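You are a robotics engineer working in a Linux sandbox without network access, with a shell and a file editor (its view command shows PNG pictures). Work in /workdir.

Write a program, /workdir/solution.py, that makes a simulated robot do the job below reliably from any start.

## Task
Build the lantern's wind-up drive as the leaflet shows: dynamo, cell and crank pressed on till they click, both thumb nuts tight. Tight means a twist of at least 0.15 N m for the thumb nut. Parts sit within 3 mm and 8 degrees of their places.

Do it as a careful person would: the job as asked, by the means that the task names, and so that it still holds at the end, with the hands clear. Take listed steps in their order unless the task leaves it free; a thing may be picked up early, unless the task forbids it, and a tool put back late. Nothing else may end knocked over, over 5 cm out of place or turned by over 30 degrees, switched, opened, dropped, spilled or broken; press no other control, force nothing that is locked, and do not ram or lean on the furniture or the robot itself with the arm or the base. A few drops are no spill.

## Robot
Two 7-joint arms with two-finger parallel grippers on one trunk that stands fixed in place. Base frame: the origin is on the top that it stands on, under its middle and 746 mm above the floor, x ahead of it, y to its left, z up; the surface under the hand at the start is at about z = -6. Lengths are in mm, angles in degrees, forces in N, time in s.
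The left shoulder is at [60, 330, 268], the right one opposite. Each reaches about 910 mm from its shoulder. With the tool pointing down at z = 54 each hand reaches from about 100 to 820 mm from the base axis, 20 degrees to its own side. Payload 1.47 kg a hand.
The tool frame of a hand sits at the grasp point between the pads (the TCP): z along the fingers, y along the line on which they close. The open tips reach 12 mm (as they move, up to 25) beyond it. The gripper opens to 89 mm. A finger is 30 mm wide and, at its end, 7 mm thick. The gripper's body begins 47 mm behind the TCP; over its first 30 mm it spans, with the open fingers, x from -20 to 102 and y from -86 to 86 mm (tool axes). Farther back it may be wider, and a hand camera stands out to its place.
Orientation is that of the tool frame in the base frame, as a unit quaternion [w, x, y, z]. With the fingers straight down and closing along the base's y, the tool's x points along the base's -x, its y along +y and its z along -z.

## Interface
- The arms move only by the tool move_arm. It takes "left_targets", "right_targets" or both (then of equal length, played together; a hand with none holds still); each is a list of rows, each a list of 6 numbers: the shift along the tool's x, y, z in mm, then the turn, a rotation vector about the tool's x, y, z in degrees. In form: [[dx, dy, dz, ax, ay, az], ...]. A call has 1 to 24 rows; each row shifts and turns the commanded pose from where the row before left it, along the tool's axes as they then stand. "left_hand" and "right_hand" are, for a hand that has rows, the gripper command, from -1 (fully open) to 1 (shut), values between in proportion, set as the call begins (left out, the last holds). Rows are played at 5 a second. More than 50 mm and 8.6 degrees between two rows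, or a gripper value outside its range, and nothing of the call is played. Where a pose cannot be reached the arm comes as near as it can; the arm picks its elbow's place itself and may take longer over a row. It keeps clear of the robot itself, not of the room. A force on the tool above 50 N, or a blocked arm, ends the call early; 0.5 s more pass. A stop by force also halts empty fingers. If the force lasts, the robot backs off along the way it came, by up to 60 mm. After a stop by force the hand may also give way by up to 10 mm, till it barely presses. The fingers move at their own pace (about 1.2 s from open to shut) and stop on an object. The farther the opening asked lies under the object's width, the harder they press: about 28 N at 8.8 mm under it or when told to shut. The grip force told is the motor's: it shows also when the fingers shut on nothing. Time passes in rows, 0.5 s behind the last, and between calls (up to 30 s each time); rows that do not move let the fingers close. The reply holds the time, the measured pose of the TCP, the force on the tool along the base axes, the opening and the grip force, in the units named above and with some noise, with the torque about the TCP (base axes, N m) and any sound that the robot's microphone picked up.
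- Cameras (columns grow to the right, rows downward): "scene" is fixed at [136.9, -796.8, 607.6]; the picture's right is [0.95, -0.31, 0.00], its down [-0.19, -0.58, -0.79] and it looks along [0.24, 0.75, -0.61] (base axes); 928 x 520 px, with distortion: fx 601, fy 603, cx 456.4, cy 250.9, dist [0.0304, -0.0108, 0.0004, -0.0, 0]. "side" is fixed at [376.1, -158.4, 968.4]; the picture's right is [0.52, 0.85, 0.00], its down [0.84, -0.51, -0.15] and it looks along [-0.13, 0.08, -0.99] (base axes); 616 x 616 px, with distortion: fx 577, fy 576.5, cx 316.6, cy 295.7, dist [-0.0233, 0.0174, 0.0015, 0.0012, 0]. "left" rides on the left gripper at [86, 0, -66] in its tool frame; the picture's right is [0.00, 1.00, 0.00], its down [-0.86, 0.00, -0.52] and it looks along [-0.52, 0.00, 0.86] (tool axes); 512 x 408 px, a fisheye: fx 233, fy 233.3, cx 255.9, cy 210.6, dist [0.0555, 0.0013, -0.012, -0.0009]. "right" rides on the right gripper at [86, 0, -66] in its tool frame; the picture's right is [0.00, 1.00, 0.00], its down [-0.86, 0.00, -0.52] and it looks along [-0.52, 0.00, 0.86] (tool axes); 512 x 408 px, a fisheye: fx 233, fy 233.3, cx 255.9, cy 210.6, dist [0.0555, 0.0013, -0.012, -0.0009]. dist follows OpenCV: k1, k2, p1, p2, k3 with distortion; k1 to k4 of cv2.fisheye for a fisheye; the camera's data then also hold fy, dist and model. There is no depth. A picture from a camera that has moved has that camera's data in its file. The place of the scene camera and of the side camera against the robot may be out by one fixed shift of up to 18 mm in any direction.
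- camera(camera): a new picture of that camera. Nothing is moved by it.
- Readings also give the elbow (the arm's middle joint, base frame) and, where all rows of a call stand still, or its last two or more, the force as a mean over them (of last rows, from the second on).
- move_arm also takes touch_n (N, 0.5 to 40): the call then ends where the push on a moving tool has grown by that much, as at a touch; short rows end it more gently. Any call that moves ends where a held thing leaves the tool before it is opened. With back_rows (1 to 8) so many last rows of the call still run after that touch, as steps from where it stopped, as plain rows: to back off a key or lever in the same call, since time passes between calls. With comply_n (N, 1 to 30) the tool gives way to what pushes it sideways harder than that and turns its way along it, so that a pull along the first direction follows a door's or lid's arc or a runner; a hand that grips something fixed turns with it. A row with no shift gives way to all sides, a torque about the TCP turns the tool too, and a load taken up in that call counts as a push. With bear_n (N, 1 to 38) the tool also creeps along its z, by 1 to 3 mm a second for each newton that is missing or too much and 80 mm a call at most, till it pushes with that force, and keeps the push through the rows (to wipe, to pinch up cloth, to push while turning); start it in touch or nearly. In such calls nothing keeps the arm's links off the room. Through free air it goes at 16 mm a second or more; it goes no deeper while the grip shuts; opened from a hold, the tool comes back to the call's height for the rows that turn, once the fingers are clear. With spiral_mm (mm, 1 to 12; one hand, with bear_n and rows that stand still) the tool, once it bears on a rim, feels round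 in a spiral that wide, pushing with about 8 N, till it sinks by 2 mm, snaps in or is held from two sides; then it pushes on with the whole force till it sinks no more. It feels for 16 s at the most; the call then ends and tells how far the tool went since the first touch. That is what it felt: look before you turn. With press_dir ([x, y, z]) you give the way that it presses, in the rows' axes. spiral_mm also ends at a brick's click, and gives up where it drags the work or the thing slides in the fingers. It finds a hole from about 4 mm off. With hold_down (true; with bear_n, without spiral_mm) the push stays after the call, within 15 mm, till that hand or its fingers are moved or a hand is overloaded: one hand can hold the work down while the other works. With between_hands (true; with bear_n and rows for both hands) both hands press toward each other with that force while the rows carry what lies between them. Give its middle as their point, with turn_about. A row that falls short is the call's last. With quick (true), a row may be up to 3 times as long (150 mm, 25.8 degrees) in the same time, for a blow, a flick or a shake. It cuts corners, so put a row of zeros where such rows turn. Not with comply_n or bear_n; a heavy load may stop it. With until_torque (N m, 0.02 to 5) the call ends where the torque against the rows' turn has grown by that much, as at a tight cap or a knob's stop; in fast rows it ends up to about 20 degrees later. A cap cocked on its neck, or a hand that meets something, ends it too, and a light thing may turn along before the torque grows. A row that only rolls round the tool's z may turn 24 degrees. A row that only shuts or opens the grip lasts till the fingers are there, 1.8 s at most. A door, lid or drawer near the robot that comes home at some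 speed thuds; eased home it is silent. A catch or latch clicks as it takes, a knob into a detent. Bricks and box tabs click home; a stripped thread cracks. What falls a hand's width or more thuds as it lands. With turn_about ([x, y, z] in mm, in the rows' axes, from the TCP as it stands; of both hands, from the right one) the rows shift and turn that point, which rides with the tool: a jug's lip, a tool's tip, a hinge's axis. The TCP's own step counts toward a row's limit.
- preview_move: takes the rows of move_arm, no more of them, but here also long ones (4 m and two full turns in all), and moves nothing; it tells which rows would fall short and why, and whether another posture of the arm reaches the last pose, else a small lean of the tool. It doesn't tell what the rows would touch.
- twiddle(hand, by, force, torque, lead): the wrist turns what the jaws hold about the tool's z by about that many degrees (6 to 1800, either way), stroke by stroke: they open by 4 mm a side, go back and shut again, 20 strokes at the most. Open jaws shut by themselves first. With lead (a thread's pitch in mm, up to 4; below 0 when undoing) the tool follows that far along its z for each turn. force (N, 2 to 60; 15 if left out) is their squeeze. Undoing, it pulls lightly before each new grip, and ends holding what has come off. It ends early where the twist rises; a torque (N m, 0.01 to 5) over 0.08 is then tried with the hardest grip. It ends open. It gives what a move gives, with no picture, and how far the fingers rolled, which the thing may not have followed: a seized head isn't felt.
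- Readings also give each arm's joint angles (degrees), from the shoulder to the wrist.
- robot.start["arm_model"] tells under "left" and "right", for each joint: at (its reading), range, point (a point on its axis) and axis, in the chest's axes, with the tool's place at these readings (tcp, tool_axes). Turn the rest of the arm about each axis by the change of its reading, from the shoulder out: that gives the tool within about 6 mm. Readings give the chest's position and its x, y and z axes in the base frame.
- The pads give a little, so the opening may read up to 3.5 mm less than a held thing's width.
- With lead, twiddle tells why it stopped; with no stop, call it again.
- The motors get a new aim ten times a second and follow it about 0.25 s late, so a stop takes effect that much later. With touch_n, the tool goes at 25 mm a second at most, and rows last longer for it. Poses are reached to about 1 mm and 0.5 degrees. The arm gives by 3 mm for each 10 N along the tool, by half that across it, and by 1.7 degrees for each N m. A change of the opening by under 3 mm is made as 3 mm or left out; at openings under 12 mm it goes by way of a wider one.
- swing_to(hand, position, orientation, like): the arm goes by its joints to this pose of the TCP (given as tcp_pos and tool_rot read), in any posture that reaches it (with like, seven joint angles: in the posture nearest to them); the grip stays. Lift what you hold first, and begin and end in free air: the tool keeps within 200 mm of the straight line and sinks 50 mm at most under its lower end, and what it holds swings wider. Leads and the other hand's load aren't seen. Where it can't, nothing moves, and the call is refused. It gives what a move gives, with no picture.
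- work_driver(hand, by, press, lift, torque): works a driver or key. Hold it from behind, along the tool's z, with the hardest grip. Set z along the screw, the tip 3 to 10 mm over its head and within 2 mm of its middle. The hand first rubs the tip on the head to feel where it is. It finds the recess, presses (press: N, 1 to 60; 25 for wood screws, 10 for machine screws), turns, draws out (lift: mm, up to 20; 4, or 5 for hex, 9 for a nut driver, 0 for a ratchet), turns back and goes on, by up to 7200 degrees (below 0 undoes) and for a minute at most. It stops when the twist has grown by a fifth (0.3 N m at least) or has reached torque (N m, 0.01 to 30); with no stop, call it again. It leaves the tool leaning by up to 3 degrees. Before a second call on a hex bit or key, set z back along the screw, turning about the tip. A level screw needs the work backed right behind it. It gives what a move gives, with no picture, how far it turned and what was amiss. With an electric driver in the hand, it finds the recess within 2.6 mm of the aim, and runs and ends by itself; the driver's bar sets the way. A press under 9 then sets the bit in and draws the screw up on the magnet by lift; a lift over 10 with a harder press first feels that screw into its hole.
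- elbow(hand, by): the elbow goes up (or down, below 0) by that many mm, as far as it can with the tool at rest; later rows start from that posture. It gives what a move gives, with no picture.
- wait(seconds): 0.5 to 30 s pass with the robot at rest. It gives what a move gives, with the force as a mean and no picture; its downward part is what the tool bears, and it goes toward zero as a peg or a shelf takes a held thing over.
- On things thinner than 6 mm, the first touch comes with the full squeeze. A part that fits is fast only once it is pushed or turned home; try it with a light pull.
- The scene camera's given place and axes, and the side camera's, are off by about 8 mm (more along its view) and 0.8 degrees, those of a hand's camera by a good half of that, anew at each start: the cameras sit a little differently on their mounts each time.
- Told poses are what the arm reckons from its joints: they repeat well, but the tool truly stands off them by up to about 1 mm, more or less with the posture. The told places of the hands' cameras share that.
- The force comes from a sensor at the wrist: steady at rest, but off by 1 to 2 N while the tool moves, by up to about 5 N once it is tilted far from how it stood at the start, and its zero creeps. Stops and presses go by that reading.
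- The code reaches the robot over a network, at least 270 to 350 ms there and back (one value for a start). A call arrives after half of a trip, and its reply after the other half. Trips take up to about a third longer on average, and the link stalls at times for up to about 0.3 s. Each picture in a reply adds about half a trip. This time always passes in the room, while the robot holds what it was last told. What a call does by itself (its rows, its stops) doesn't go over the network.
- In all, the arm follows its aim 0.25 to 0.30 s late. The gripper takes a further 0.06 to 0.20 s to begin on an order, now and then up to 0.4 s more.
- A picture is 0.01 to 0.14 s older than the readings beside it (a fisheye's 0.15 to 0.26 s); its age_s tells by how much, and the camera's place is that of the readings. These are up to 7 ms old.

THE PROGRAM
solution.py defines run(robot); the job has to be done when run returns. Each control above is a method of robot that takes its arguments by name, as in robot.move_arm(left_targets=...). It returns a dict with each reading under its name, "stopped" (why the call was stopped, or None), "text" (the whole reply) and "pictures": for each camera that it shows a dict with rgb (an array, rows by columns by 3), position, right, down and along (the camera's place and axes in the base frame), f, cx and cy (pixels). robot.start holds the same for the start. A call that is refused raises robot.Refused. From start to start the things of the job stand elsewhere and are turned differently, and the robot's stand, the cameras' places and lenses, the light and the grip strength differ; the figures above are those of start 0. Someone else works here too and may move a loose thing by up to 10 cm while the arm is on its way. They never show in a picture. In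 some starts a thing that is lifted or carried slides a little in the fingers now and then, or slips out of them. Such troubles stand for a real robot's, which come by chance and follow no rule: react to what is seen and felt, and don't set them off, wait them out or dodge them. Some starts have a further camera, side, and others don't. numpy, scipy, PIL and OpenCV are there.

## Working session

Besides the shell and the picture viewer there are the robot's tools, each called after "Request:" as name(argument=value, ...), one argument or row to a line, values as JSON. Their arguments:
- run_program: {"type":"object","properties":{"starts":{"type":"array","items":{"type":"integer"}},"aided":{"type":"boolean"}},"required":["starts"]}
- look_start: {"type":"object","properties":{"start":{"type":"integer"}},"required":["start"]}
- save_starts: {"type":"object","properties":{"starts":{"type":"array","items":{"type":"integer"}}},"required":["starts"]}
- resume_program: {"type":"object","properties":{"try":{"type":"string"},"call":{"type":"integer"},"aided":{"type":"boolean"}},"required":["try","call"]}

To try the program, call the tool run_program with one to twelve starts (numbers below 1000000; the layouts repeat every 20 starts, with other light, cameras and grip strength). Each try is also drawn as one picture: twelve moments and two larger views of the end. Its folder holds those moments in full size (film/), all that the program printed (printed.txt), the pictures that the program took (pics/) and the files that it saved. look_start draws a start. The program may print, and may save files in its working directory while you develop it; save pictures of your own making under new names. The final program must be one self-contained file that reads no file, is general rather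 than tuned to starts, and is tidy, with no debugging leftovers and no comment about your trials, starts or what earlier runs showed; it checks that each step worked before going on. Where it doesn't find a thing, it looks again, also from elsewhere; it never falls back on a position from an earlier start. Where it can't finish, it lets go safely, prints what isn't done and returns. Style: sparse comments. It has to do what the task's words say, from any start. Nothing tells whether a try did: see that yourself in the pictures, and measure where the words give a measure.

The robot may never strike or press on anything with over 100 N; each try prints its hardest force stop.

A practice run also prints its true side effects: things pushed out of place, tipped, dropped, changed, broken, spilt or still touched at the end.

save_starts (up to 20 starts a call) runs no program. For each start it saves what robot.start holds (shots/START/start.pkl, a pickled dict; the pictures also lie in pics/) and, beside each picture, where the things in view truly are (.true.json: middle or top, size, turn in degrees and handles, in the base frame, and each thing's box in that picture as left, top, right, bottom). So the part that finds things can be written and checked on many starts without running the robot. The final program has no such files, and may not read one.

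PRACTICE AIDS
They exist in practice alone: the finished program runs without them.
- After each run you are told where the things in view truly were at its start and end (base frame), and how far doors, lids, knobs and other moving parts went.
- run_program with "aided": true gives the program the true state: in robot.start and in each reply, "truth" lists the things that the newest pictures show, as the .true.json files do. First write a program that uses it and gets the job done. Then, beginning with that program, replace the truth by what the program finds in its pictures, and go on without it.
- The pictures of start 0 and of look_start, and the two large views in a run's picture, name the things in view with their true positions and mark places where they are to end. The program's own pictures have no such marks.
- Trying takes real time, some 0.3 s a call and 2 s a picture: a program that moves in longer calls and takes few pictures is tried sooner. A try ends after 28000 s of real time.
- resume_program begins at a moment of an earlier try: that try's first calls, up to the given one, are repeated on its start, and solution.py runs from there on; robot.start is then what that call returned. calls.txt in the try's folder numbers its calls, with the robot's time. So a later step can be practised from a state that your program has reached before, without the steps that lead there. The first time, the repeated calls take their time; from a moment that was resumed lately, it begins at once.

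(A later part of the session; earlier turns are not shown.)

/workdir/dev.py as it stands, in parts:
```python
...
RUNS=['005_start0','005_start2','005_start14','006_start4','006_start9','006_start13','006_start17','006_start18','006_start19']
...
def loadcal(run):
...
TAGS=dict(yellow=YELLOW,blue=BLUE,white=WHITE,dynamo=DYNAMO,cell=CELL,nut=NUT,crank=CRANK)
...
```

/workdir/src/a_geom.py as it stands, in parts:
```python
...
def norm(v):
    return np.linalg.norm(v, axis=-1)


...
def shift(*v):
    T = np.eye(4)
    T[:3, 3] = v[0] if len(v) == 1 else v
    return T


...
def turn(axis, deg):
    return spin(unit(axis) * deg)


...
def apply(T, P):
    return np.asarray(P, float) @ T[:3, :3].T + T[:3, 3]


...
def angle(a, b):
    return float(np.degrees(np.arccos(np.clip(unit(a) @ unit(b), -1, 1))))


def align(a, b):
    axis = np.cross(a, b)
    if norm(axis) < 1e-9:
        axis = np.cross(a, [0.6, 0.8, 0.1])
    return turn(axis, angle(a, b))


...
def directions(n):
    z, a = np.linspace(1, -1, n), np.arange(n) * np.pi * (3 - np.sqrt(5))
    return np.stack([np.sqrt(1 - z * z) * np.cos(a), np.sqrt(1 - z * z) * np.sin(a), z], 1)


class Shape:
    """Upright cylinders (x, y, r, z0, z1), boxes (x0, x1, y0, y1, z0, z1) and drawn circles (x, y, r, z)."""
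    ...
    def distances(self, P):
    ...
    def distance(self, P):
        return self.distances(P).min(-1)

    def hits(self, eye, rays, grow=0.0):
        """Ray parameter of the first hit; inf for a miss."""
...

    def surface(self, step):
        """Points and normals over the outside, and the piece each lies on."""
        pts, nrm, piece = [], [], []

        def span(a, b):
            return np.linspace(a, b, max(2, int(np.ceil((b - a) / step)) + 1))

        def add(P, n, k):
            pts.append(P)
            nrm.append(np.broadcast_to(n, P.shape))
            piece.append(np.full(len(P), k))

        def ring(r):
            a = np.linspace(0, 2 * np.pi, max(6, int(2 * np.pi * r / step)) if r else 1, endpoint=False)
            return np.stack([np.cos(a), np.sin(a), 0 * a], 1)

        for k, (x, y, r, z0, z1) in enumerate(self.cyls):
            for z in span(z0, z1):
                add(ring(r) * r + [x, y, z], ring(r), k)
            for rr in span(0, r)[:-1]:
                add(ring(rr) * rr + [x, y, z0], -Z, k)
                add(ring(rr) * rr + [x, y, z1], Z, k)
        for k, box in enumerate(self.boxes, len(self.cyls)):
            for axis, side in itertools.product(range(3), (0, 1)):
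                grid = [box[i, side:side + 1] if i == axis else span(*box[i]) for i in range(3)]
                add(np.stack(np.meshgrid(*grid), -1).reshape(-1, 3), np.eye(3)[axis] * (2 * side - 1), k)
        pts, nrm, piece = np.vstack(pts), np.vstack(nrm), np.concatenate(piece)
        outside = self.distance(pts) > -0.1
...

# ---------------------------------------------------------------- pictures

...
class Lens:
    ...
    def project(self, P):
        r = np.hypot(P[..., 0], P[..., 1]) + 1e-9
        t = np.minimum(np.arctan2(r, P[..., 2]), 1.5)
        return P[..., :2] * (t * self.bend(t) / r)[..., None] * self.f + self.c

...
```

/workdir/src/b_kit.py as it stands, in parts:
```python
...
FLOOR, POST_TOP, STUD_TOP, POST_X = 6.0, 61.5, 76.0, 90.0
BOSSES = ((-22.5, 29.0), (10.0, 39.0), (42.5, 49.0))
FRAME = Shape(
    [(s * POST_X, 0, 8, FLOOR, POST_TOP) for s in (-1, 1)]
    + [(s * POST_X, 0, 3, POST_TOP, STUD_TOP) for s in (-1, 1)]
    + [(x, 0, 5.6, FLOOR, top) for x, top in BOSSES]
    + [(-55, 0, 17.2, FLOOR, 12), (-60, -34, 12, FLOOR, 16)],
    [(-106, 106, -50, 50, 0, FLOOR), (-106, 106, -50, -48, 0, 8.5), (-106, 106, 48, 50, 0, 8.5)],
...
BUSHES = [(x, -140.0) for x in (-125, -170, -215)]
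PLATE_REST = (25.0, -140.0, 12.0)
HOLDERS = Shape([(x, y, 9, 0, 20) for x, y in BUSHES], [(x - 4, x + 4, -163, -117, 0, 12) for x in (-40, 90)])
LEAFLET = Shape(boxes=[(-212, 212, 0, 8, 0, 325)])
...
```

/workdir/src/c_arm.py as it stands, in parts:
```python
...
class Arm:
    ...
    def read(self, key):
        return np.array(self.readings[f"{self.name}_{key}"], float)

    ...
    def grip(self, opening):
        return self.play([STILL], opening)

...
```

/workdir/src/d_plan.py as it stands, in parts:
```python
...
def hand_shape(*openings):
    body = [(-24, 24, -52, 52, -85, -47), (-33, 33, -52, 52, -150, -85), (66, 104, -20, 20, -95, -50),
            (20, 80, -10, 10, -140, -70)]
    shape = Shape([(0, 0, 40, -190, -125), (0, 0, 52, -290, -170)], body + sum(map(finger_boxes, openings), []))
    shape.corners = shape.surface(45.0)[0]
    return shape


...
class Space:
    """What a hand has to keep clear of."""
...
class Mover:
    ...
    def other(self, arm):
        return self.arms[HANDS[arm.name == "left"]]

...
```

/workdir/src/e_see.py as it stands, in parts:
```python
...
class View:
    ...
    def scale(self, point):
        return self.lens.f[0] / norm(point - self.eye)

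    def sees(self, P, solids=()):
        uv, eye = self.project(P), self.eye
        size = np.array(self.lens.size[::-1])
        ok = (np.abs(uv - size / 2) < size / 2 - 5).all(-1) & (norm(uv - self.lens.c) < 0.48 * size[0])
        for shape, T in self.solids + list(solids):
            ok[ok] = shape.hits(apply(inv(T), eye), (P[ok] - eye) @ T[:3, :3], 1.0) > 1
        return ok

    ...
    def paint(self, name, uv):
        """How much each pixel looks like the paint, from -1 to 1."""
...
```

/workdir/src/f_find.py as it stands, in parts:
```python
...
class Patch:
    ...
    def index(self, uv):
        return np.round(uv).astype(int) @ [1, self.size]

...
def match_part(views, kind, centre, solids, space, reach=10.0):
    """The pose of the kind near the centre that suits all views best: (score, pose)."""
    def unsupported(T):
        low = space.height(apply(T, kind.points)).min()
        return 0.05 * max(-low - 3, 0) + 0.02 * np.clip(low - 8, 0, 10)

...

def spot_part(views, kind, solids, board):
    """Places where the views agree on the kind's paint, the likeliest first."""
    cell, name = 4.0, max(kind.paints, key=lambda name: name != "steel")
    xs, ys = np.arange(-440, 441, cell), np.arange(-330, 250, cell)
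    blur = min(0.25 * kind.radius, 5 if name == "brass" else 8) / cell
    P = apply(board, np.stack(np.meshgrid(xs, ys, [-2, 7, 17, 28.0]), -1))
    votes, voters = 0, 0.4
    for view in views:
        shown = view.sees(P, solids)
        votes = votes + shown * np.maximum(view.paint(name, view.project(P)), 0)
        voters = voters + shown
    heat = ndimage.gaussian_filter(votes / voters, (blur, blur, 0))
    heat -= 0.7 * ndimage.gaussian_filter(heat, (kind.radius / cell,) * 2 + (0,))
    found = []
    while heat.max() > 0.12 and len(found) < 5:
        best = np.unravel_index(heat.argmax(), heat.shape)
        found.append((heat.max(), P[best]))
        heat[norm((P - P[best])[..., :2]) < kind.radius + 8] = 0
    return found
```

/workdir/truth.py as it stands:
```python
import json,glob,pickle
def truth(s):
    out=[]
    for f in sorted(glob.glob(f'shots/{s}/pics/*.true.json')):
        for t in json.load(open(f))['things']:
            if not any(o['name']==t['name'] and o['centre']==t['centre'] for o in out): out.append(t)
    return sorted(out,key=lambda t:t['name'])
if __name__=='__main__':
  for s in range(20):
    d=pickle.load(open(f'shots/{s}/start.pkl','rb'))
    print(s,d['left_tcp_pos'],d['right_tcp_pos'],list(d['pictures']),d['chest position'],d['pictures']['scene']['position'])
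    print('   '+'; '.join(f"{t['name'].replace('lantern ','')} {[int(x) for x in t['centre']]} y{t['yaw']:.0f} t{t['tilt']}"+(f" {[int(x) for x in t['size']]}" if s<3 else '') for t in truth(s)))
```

View /tmp/a.png

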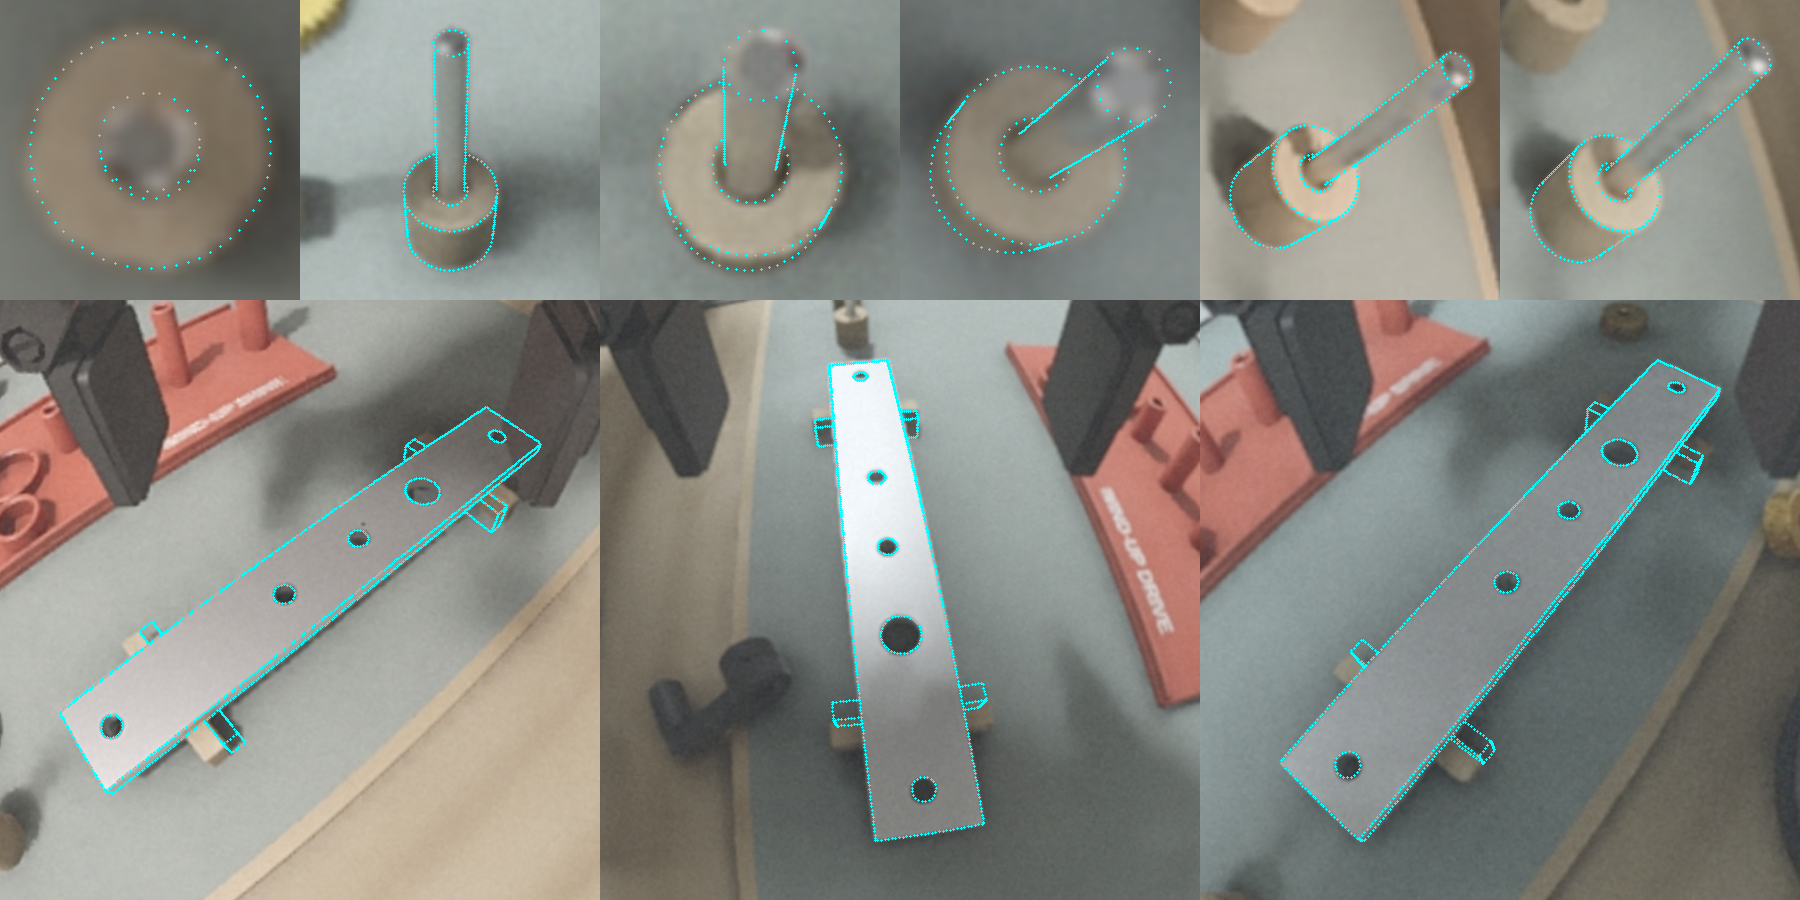

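```bash
cd /workdir && python3 - <<'E'
s=open('/workdir/src/b_kit.py').read()
a=s.index('HOLDERS =')
s=s[:a]+'''HOLDERS = Shape([(x, y, 10, 0, 20) for x, y in BUSHES], [(x - 4, x + 4, -165, -115, 0, 12) for x in (-45, 95)],
                [(x, y, 4, 20) for x, y in BUSHES])
LEAFLET = Shape(boxes=[(-212, 212, 0, 8, 0, 325)])
LEAFLET_PLACE = shift(0, 132, 0) @ turn(X, -35)


class Kind:
    """A sort of part. The hold is its width, the height of the finger tips on it, and that of a slanted grip."""

    def __init__(self, name, shape, paints, hold, rough=0.0):
        self.name, self.shape, self.paints, self.rough = name, shape, paints, rough
        self.width, self.tips, self.waist = hold
        self.points = shape.surface(3.0)
        self.height = self.points[:, 2].max()
        self.middle = np.round(self.points.min(0) + self.points.max(0)) / 2
        self.radius = norm(self.points - self.middle).max()
        self.round = not len(shape.boxes)
        self.area = np.mean([len(P) * area for P, _, area in map(self.faces, 400 * directions(12))])
        self.attitudes = [align(Z, way) for way in directions(140)] if self.round else [
            turn(Z, yaw) @ turn(Y, pitch) @ turn(X, roll)
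            for yaw, pitch, roll in itertools.product(range(0, 360, 18), (-16, 0, 16), range(0, 360, 30))]

    def faces(self, eye):
        """Evenly spaced points as seen from eye, the piece each lies on, and the area each stands for."""
        steps = np.linspace(-self.radius, self.radius, 17)
        grid = np.stack(np.meshgrid(steps, steps, [0.0]), -1).reshape(-1, 3)
        rays = apply(align(Z, self.middle - eye), grid) + self.middle - eye
        far = self.shape.hits(eye, rays)
        P = eye + rays[np.isfinite(far)] * far[np.isfinite(far), None]
        return P, self.shape.distances(P).argmin(1), (steps[1] - steps[0]) ** 2


WHEEL = (0, 0, 25, 0, 8)
GEAR = Shape([WHEEL, (0, 0, 7.6, 8, 19)], circles=[(0, 0, 3, 0), (0, 0, 3, 19)])
YELLOW = Kind("yellow gear", GEAR, ("yellow",) * 2, (49, 1.8, 4), 0.9)
BLUE = Kind("blue gear", GEAR, ("blue",) * 2, (49, 1.8, 4), 0.9)
WHITE = Kind("white gear", Shape([WHEEL, (0, 0, 5.5, 8, 30), (0, 0, 4, 30, 38)]), ("white",) * 3, (49, 1.8, 4), 0.9)
DYNAMO = Kind("dynamo", Shape([(0, 0, 13.8, 0, 20), (0, 0, 8, 23.5, 32)]), ("steel", "brass"), (28, 11, 12))
CELL = Kind("cell", Shape([(0, 0, 9, 0, 33.6), (0, 0, 7, 33.6, 34)]), ("green", "steel"), (18, 21, 23))
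NUT = Kind("thumb nut", Shape([(0, 0, 12, 0, 10.6)], circles=[(0, 0, 3.3, 0), (0, 0, 3.3, 10.6)]), ("brass",),
           (23.5, 2.5, 6))
CRANK = Kind("crank", Shape([(0, 0, 10, 0, 15.5), (36, 0, 7, 6, 27.5)], [(8, 39.5, -6, 6, 0, 6)], [(0, 0, 4, 0)]),
             ("black",) * 3, (20, 3, 11))
AXLE = Kind("axle", Shape([(0, 0, 3, 0, 65.6)]), ("steel",), (6, 46, 48))
PLATE_HOLES = ((-POST_X, 3.5), (BOSSES[0][0], 3.5), (BOSSES[1][0], 3.5), (BOSSES[2][0], 6.5), (POST_X, 3.5))
PLATE = Kind("top plate", Shape(boxes=[(-102.3, 102.3, -15, 15, 0, 5)],
                                circles=[(x, 0, r, z) for x, r in PLATE_HOLES for z in (0, 5)]), ("steel",), (30, -1, 2.5))


class Seat:
    """Where a part belongs on the frame, and the height at which it starts to slide on."""

    def __init__(self, kind, place, entry, clicks=False):
        self.kind, self.pose, self.depth, self.clicks = kind, shift(*place), entry - place[2], clicks


AXLE_TOP, SHAFT_TOP, PLATE_TOP = FLOOR + 66, BOSSES[2][1] + 38, POST_TOP + 5
SEATS = [
    Seat(DYNAMO, (-55, 0, FLOOR), 12, clicks=True),
    Seat(CELL, (-60, -34, FLOOR), 16, clicks=True),
    *(Seat(AXLE, (x, 0, FLOOR), top) for x, top in BOSSES),
    *(Seat(kind, (x, 0, top), AXLE_TOP) for kind, (x, top) in zip((YELLOW, BLUE, WHITE), BOSSES)),
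    Seat(PLATE, (0, 0, POST_TOP), STUD_TOP),
    *(Seat(NUT, (x, 0, PLATE_TOP), STUD_TOP) for x in (-POST_X, POST_X)),
    Seat(CRANK, (BOSSES[2][0], 0, SHAFT_TOP - 8), SHAFT_TOP, clicks=True),
]
'''
open('/workdir/src/b_kit.py','w').write(s)
s=open('/workdir/src/a_geom.py').read()
a=s.index('    def surface(self'); b=s.index('# ---------------------------------------------------------------- pictures')
s=s[:a]+'''    def surface(self, step):
        def span(a, b):
            return np.linspace(a, b, max(2, int(np.ceil((b - a) / step)) + 1))

        def ring(r):
            a = np.linspace(0, 2 * np.pi, max(6, int(2 * np.pi * r / step)) if r else 1, endpoint=False)
            return np.stack([r * np.cos(a), r * np.sin(a), 0 * a], 1)

        pts = []
        for x, y, r, z0, z1 in self.cyls:
            pts += [ring(r) + [x, y, z] for z in span(z0, z1)]
            pts += [ring(inner) + [x, y, z] for inner in span(0, r)[:-1] for z in (z0, z1)]
        for box, axis, side in itertools.product(self.boxes, range(3), (0, 1)):
            grid = [box[i, side:side + 1] if i == axis else span(*box[i]) for i in range(3)]
            pts.append(np.stack(np.meshgrid(*grid), -1).reshape(-1, 3))
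        pts = np.vstack(pts)
        return pts[self.distance(pts) > -0.1]


'''+s[b:]
open('/workdir/src/a_geom.py','w').write(s)
s=open('/workdir/src/d_plan.py').read()
s=s.replace('shape.surface(45.0)[0]','shape.surface(45.0)')
open('/workdir/src/d_plan.py','w').write(s)
s=open('/workdir/src/f_find.py').read()
s=s.replace("return 0.05 * max(-low - 3, 0) + 0.02 * np.clip(low - 8, 0, 10)","return 0.05 * max(-low - 3, 0) + 0.02 * np.clip(low - 8, 0, 10) + 0.15 * (T[2, 2] < -0.6)")
a=s.index('def spot_part')
s=s[:a]+'''def spot_part(views, kind, solids, board):
    """Places where the views agree on the kind's paint, the likeliest first."""
    cell, name = 4.0, max(kind.paints, key=lambda name: name != "steel")
    xs, ys = np.arange(-440, 441, cell), np.arange(-330, 250, cell)
    blur = (4.5 if name == "brass" else 0.33 * kind.radius) / cell
    P = apply(board, np.stack(np.meshgrid(xs, ys, [0, 9.0] + [18, 28] * (name == "brass")), -1))
    votes, voters = 0, 0.4
    for view in views:
        rays = P - view.eye
        shown = view.sees(view.eye + rays * (board[2, 3] - view.eye[2]) / rays[..., 2:], solids)
        votes = votes + shown * np.maximum(view.paint(name, view.project(P)), 0)
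        voters = voters + shown
    heat = ndimage.gaussian_filter(votes / voters, (blur, blur, 0))
    heat -= ndimage.gaussian_filter(heat, (5 * blur, 5 * blur, 0))
    found = []
    while heat.max() > 0.12 and len(found) < 5:
        best = np.unravel_index(heat.argmax(), heat.shape)
        found.append((heat.max(), P[best]))
        heat[norm((P - P[best])[..., :2]) < kind.radius + 8] = 0
    return found


def telling_views(views, point, solids, count=4):
    """A few near views that see the point from different sides."""
    ring = point + 10 * np.array([X, Y, -X, -Y, Z])
    left, chosen = [view for view in views if view.sees(ring, solids).sum() > 3], []
    while left and len(chosen) < count:
        chosen.append(max(left, key=lambda view: view.scale(point) * min(
            [35] + [angle(view.eye - point, other.eye - point) for other in chosen])))
        left.remove(chosen[-1])
    return chosen
'''
open('/workdir/src/f_find.py','w').write(s)
E
cat > /tmp/s2.py <<'E'
from dev import *
from truth import truth
ROBOT=Shape([(60,s*330,66,-20,400) for s in (-1,1)]+[(0,0,52,-20,90),(0,0,62,-20,8)],[(-30,142,s*330-82,s*330+82,-20,8) for s in (-1,1)])
for r in RUNS[int(sys.argv[1])::2]:
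    vs=[v for v in loadcal(r) if v.tag in('survey','frame')]; F=vs[0].F; tr=truth(int(r[9:]))
    solids=[(FRAME,F),(HOLDERS,F),(LEAFLET,F@LEAFLET_PLACE),(PLATE.shape,F@shift(PLATE_REST)),(ROBOT,np.eye(4))]
    o=r[9:]+' ';t0=time.time()
    for tag in ('yellow','blue','white','cell','crank','nut'):
        o+=f' |{tag}:'
        for h,p in spot_part([v for v in vs if v.tag=='survey'],TAGS[tag],solids,F)[:4 if tag=='nut' else 2]:
            t=min(tr,key=lambda t:norm(t['centre']-p)); d=norm(t['centre']-p)
            o+=" "+f"{h:.2f}"[1:]+(f"{t['name'].replace('lantern ','')[0]}{d:.0f}" if d<35 else '?')
            g=telling_views(vs,p,solids)
            for k in ([NUT,DYNAMO] if tag=='nut' else [TAGS[tag]]) if g else []:
                s,T=match_part(g,k,p,solids,Space(F,None),15); o+=f"({s:.2f},{norm(apply(T,k.middle)-t['centre']):.0f})"
            if tag!='nut' and d<20: solids.append((k.shape,T))
    print(o,round(time.time()-t0))
E
python3 - 0 < /tmp/s2.py & python3 - 1 < /tmp/s2.py > /tmp/o2; wait; cat /tmp/o2
```

```text
0  |yellow: .73y6(0.75,2) .52t5(-0.17,14) |blue: .74b1(0.96,2) .22?(-0.54,26) |white: .72w10(0.74,3) |cell: .65s6(0.50,3) |crank: .39c14(0.62,1) .25?(0.22,144) |nut: .64d13(0.12,7)(0.48,2) .52t5(0.74,2)(0.09,13) .32d22(0.09,8)(0.42,2) .28t16(0.39,1)(0.00,4) 49
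14  |yellow: .74y5(0.71,1) .47t5(-0.26,9) |blue: .72b2(0.95,2) .25b35(-0.37,21) |white: .70w9(0.57,1) .33d5(-0.20,12) |cell: .63s4(0.44,1) .30s27(0.33,5) |crank: .24c18(0.26,3) .15c23(0.28,4) |nut: .68t9(0.48,1)(0.06,12) .18y17(0.15,3)(-0.07,17) .18y27(0.50,19)(-0.05,16) .13t35(0.27,16)(-0.01,19) 59
9  |yellow: .72y6(0.77,1) .46t4(-0.21,16) |blue: .74b6(0.72,3) |white: .72w12(0.68,3) .15?(-0.61,29) |cell: .66s5(0.58,4) |crank: .37c23(0.45,1) .22c20(0.44,3) |nut: .69t16(0.69,1)(0.04,10) .59d12(0.11,6)(0.35,1) .48?(0.19,26)(-0.07,46) .33t10 51
17  |yellow: .73y1(0.92,2) .53t6(-0.09,6) |blue: .71b8(0.88,2) .41b29 |white: .73w10(0.83,1) .13?(-0.21,108) |cell: .64s8(0.54,1) |crank: .40c4(0.42,1) .19?(0.11,126) |nut: .73t6(0.62,3)(0.05,14) .64d9(-0.07,11)(0.19,1) .52t34(0.60,4)(-0.05,24) .30t8 46
19  |yellow: .75y3(0.69,1) .50t6(-0.23,13) |blue: .74b10(0.75,1) .14b28(-0.48,17) |white: .75w9(0.61,1) .23d6(-0.18,14) |cell: .67s3(0.51,2) |crank: .47?(0.33,209) .47?(0.34,194) |nut: .55t8(0.59,2)(0.07,15) .32?(0.26,15)(-0.01,27) .20y26(0.28,14)(-0.01,26) 50
2  |yellow: .73y4(0.82,1) .50t7(-0.22,8) |blue: .74b9(0.80,2) .22b30(-0.20,19) |white: .73w11(0.77,1) .26?(0.03,335) |cell: .71s2(0.70,1) .25s31(-0.09,13) |crank: .36c11(0.42,1) |nut: .66t8(0.50,2)(0.09,12) .55d18(0.02,8)(0.36,0) .50t7 .49?(0.20,18)(-0.05,25) 43
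4  |yellow: .75y3(0.88,2) .47t8(-0.10,20) |blue: .73b3(0.70,4) |white: .73w9(0.76,1) .30?(0.31,127) |cell: .63s4(0.60,1) |crank: .52?(0.40,143) .44?(0.26,136) |nut: .74t6(0.65,2)(0.01,17) .62d12(-0.08,13)(0.23,2) .44t30(0.69,5)(0.04,18) .17t17 42
13  |yellow: .74y5(0.92,2) .49t7(-0.30,16) |blue: .73b3(0.93,2) |white: .71w12(0.62,1) .13?(-0.25,20) |cell: .71s3(0.87,1) |crank: .35c13(0.45,2) .17?(0.11,167) |nut: .69t5(0.88,1)(0.06,16) .56d13(-0.05,6)(0.25,2) .32t10 .17t32(0.13,12)(-0.03,17) 45
18  |yellow: .74y9(0.80,0) .53t6(-0.20,9) |blue: .73b11(0.80,2) .26b27 |white: .69w9(0.76,2) .21?(0.12,285) |cell: .67s8(0.74,2) |crank: .31c23(0.51,2) .28c18(0.55,2) |nut: .68t2(0.59,1)(0.04,17) .63d13(0.11,8)(0.39,1) .45t27(0.57,3)(0.02,15) .40d30(0.01,9)(0.16,4) 57
```

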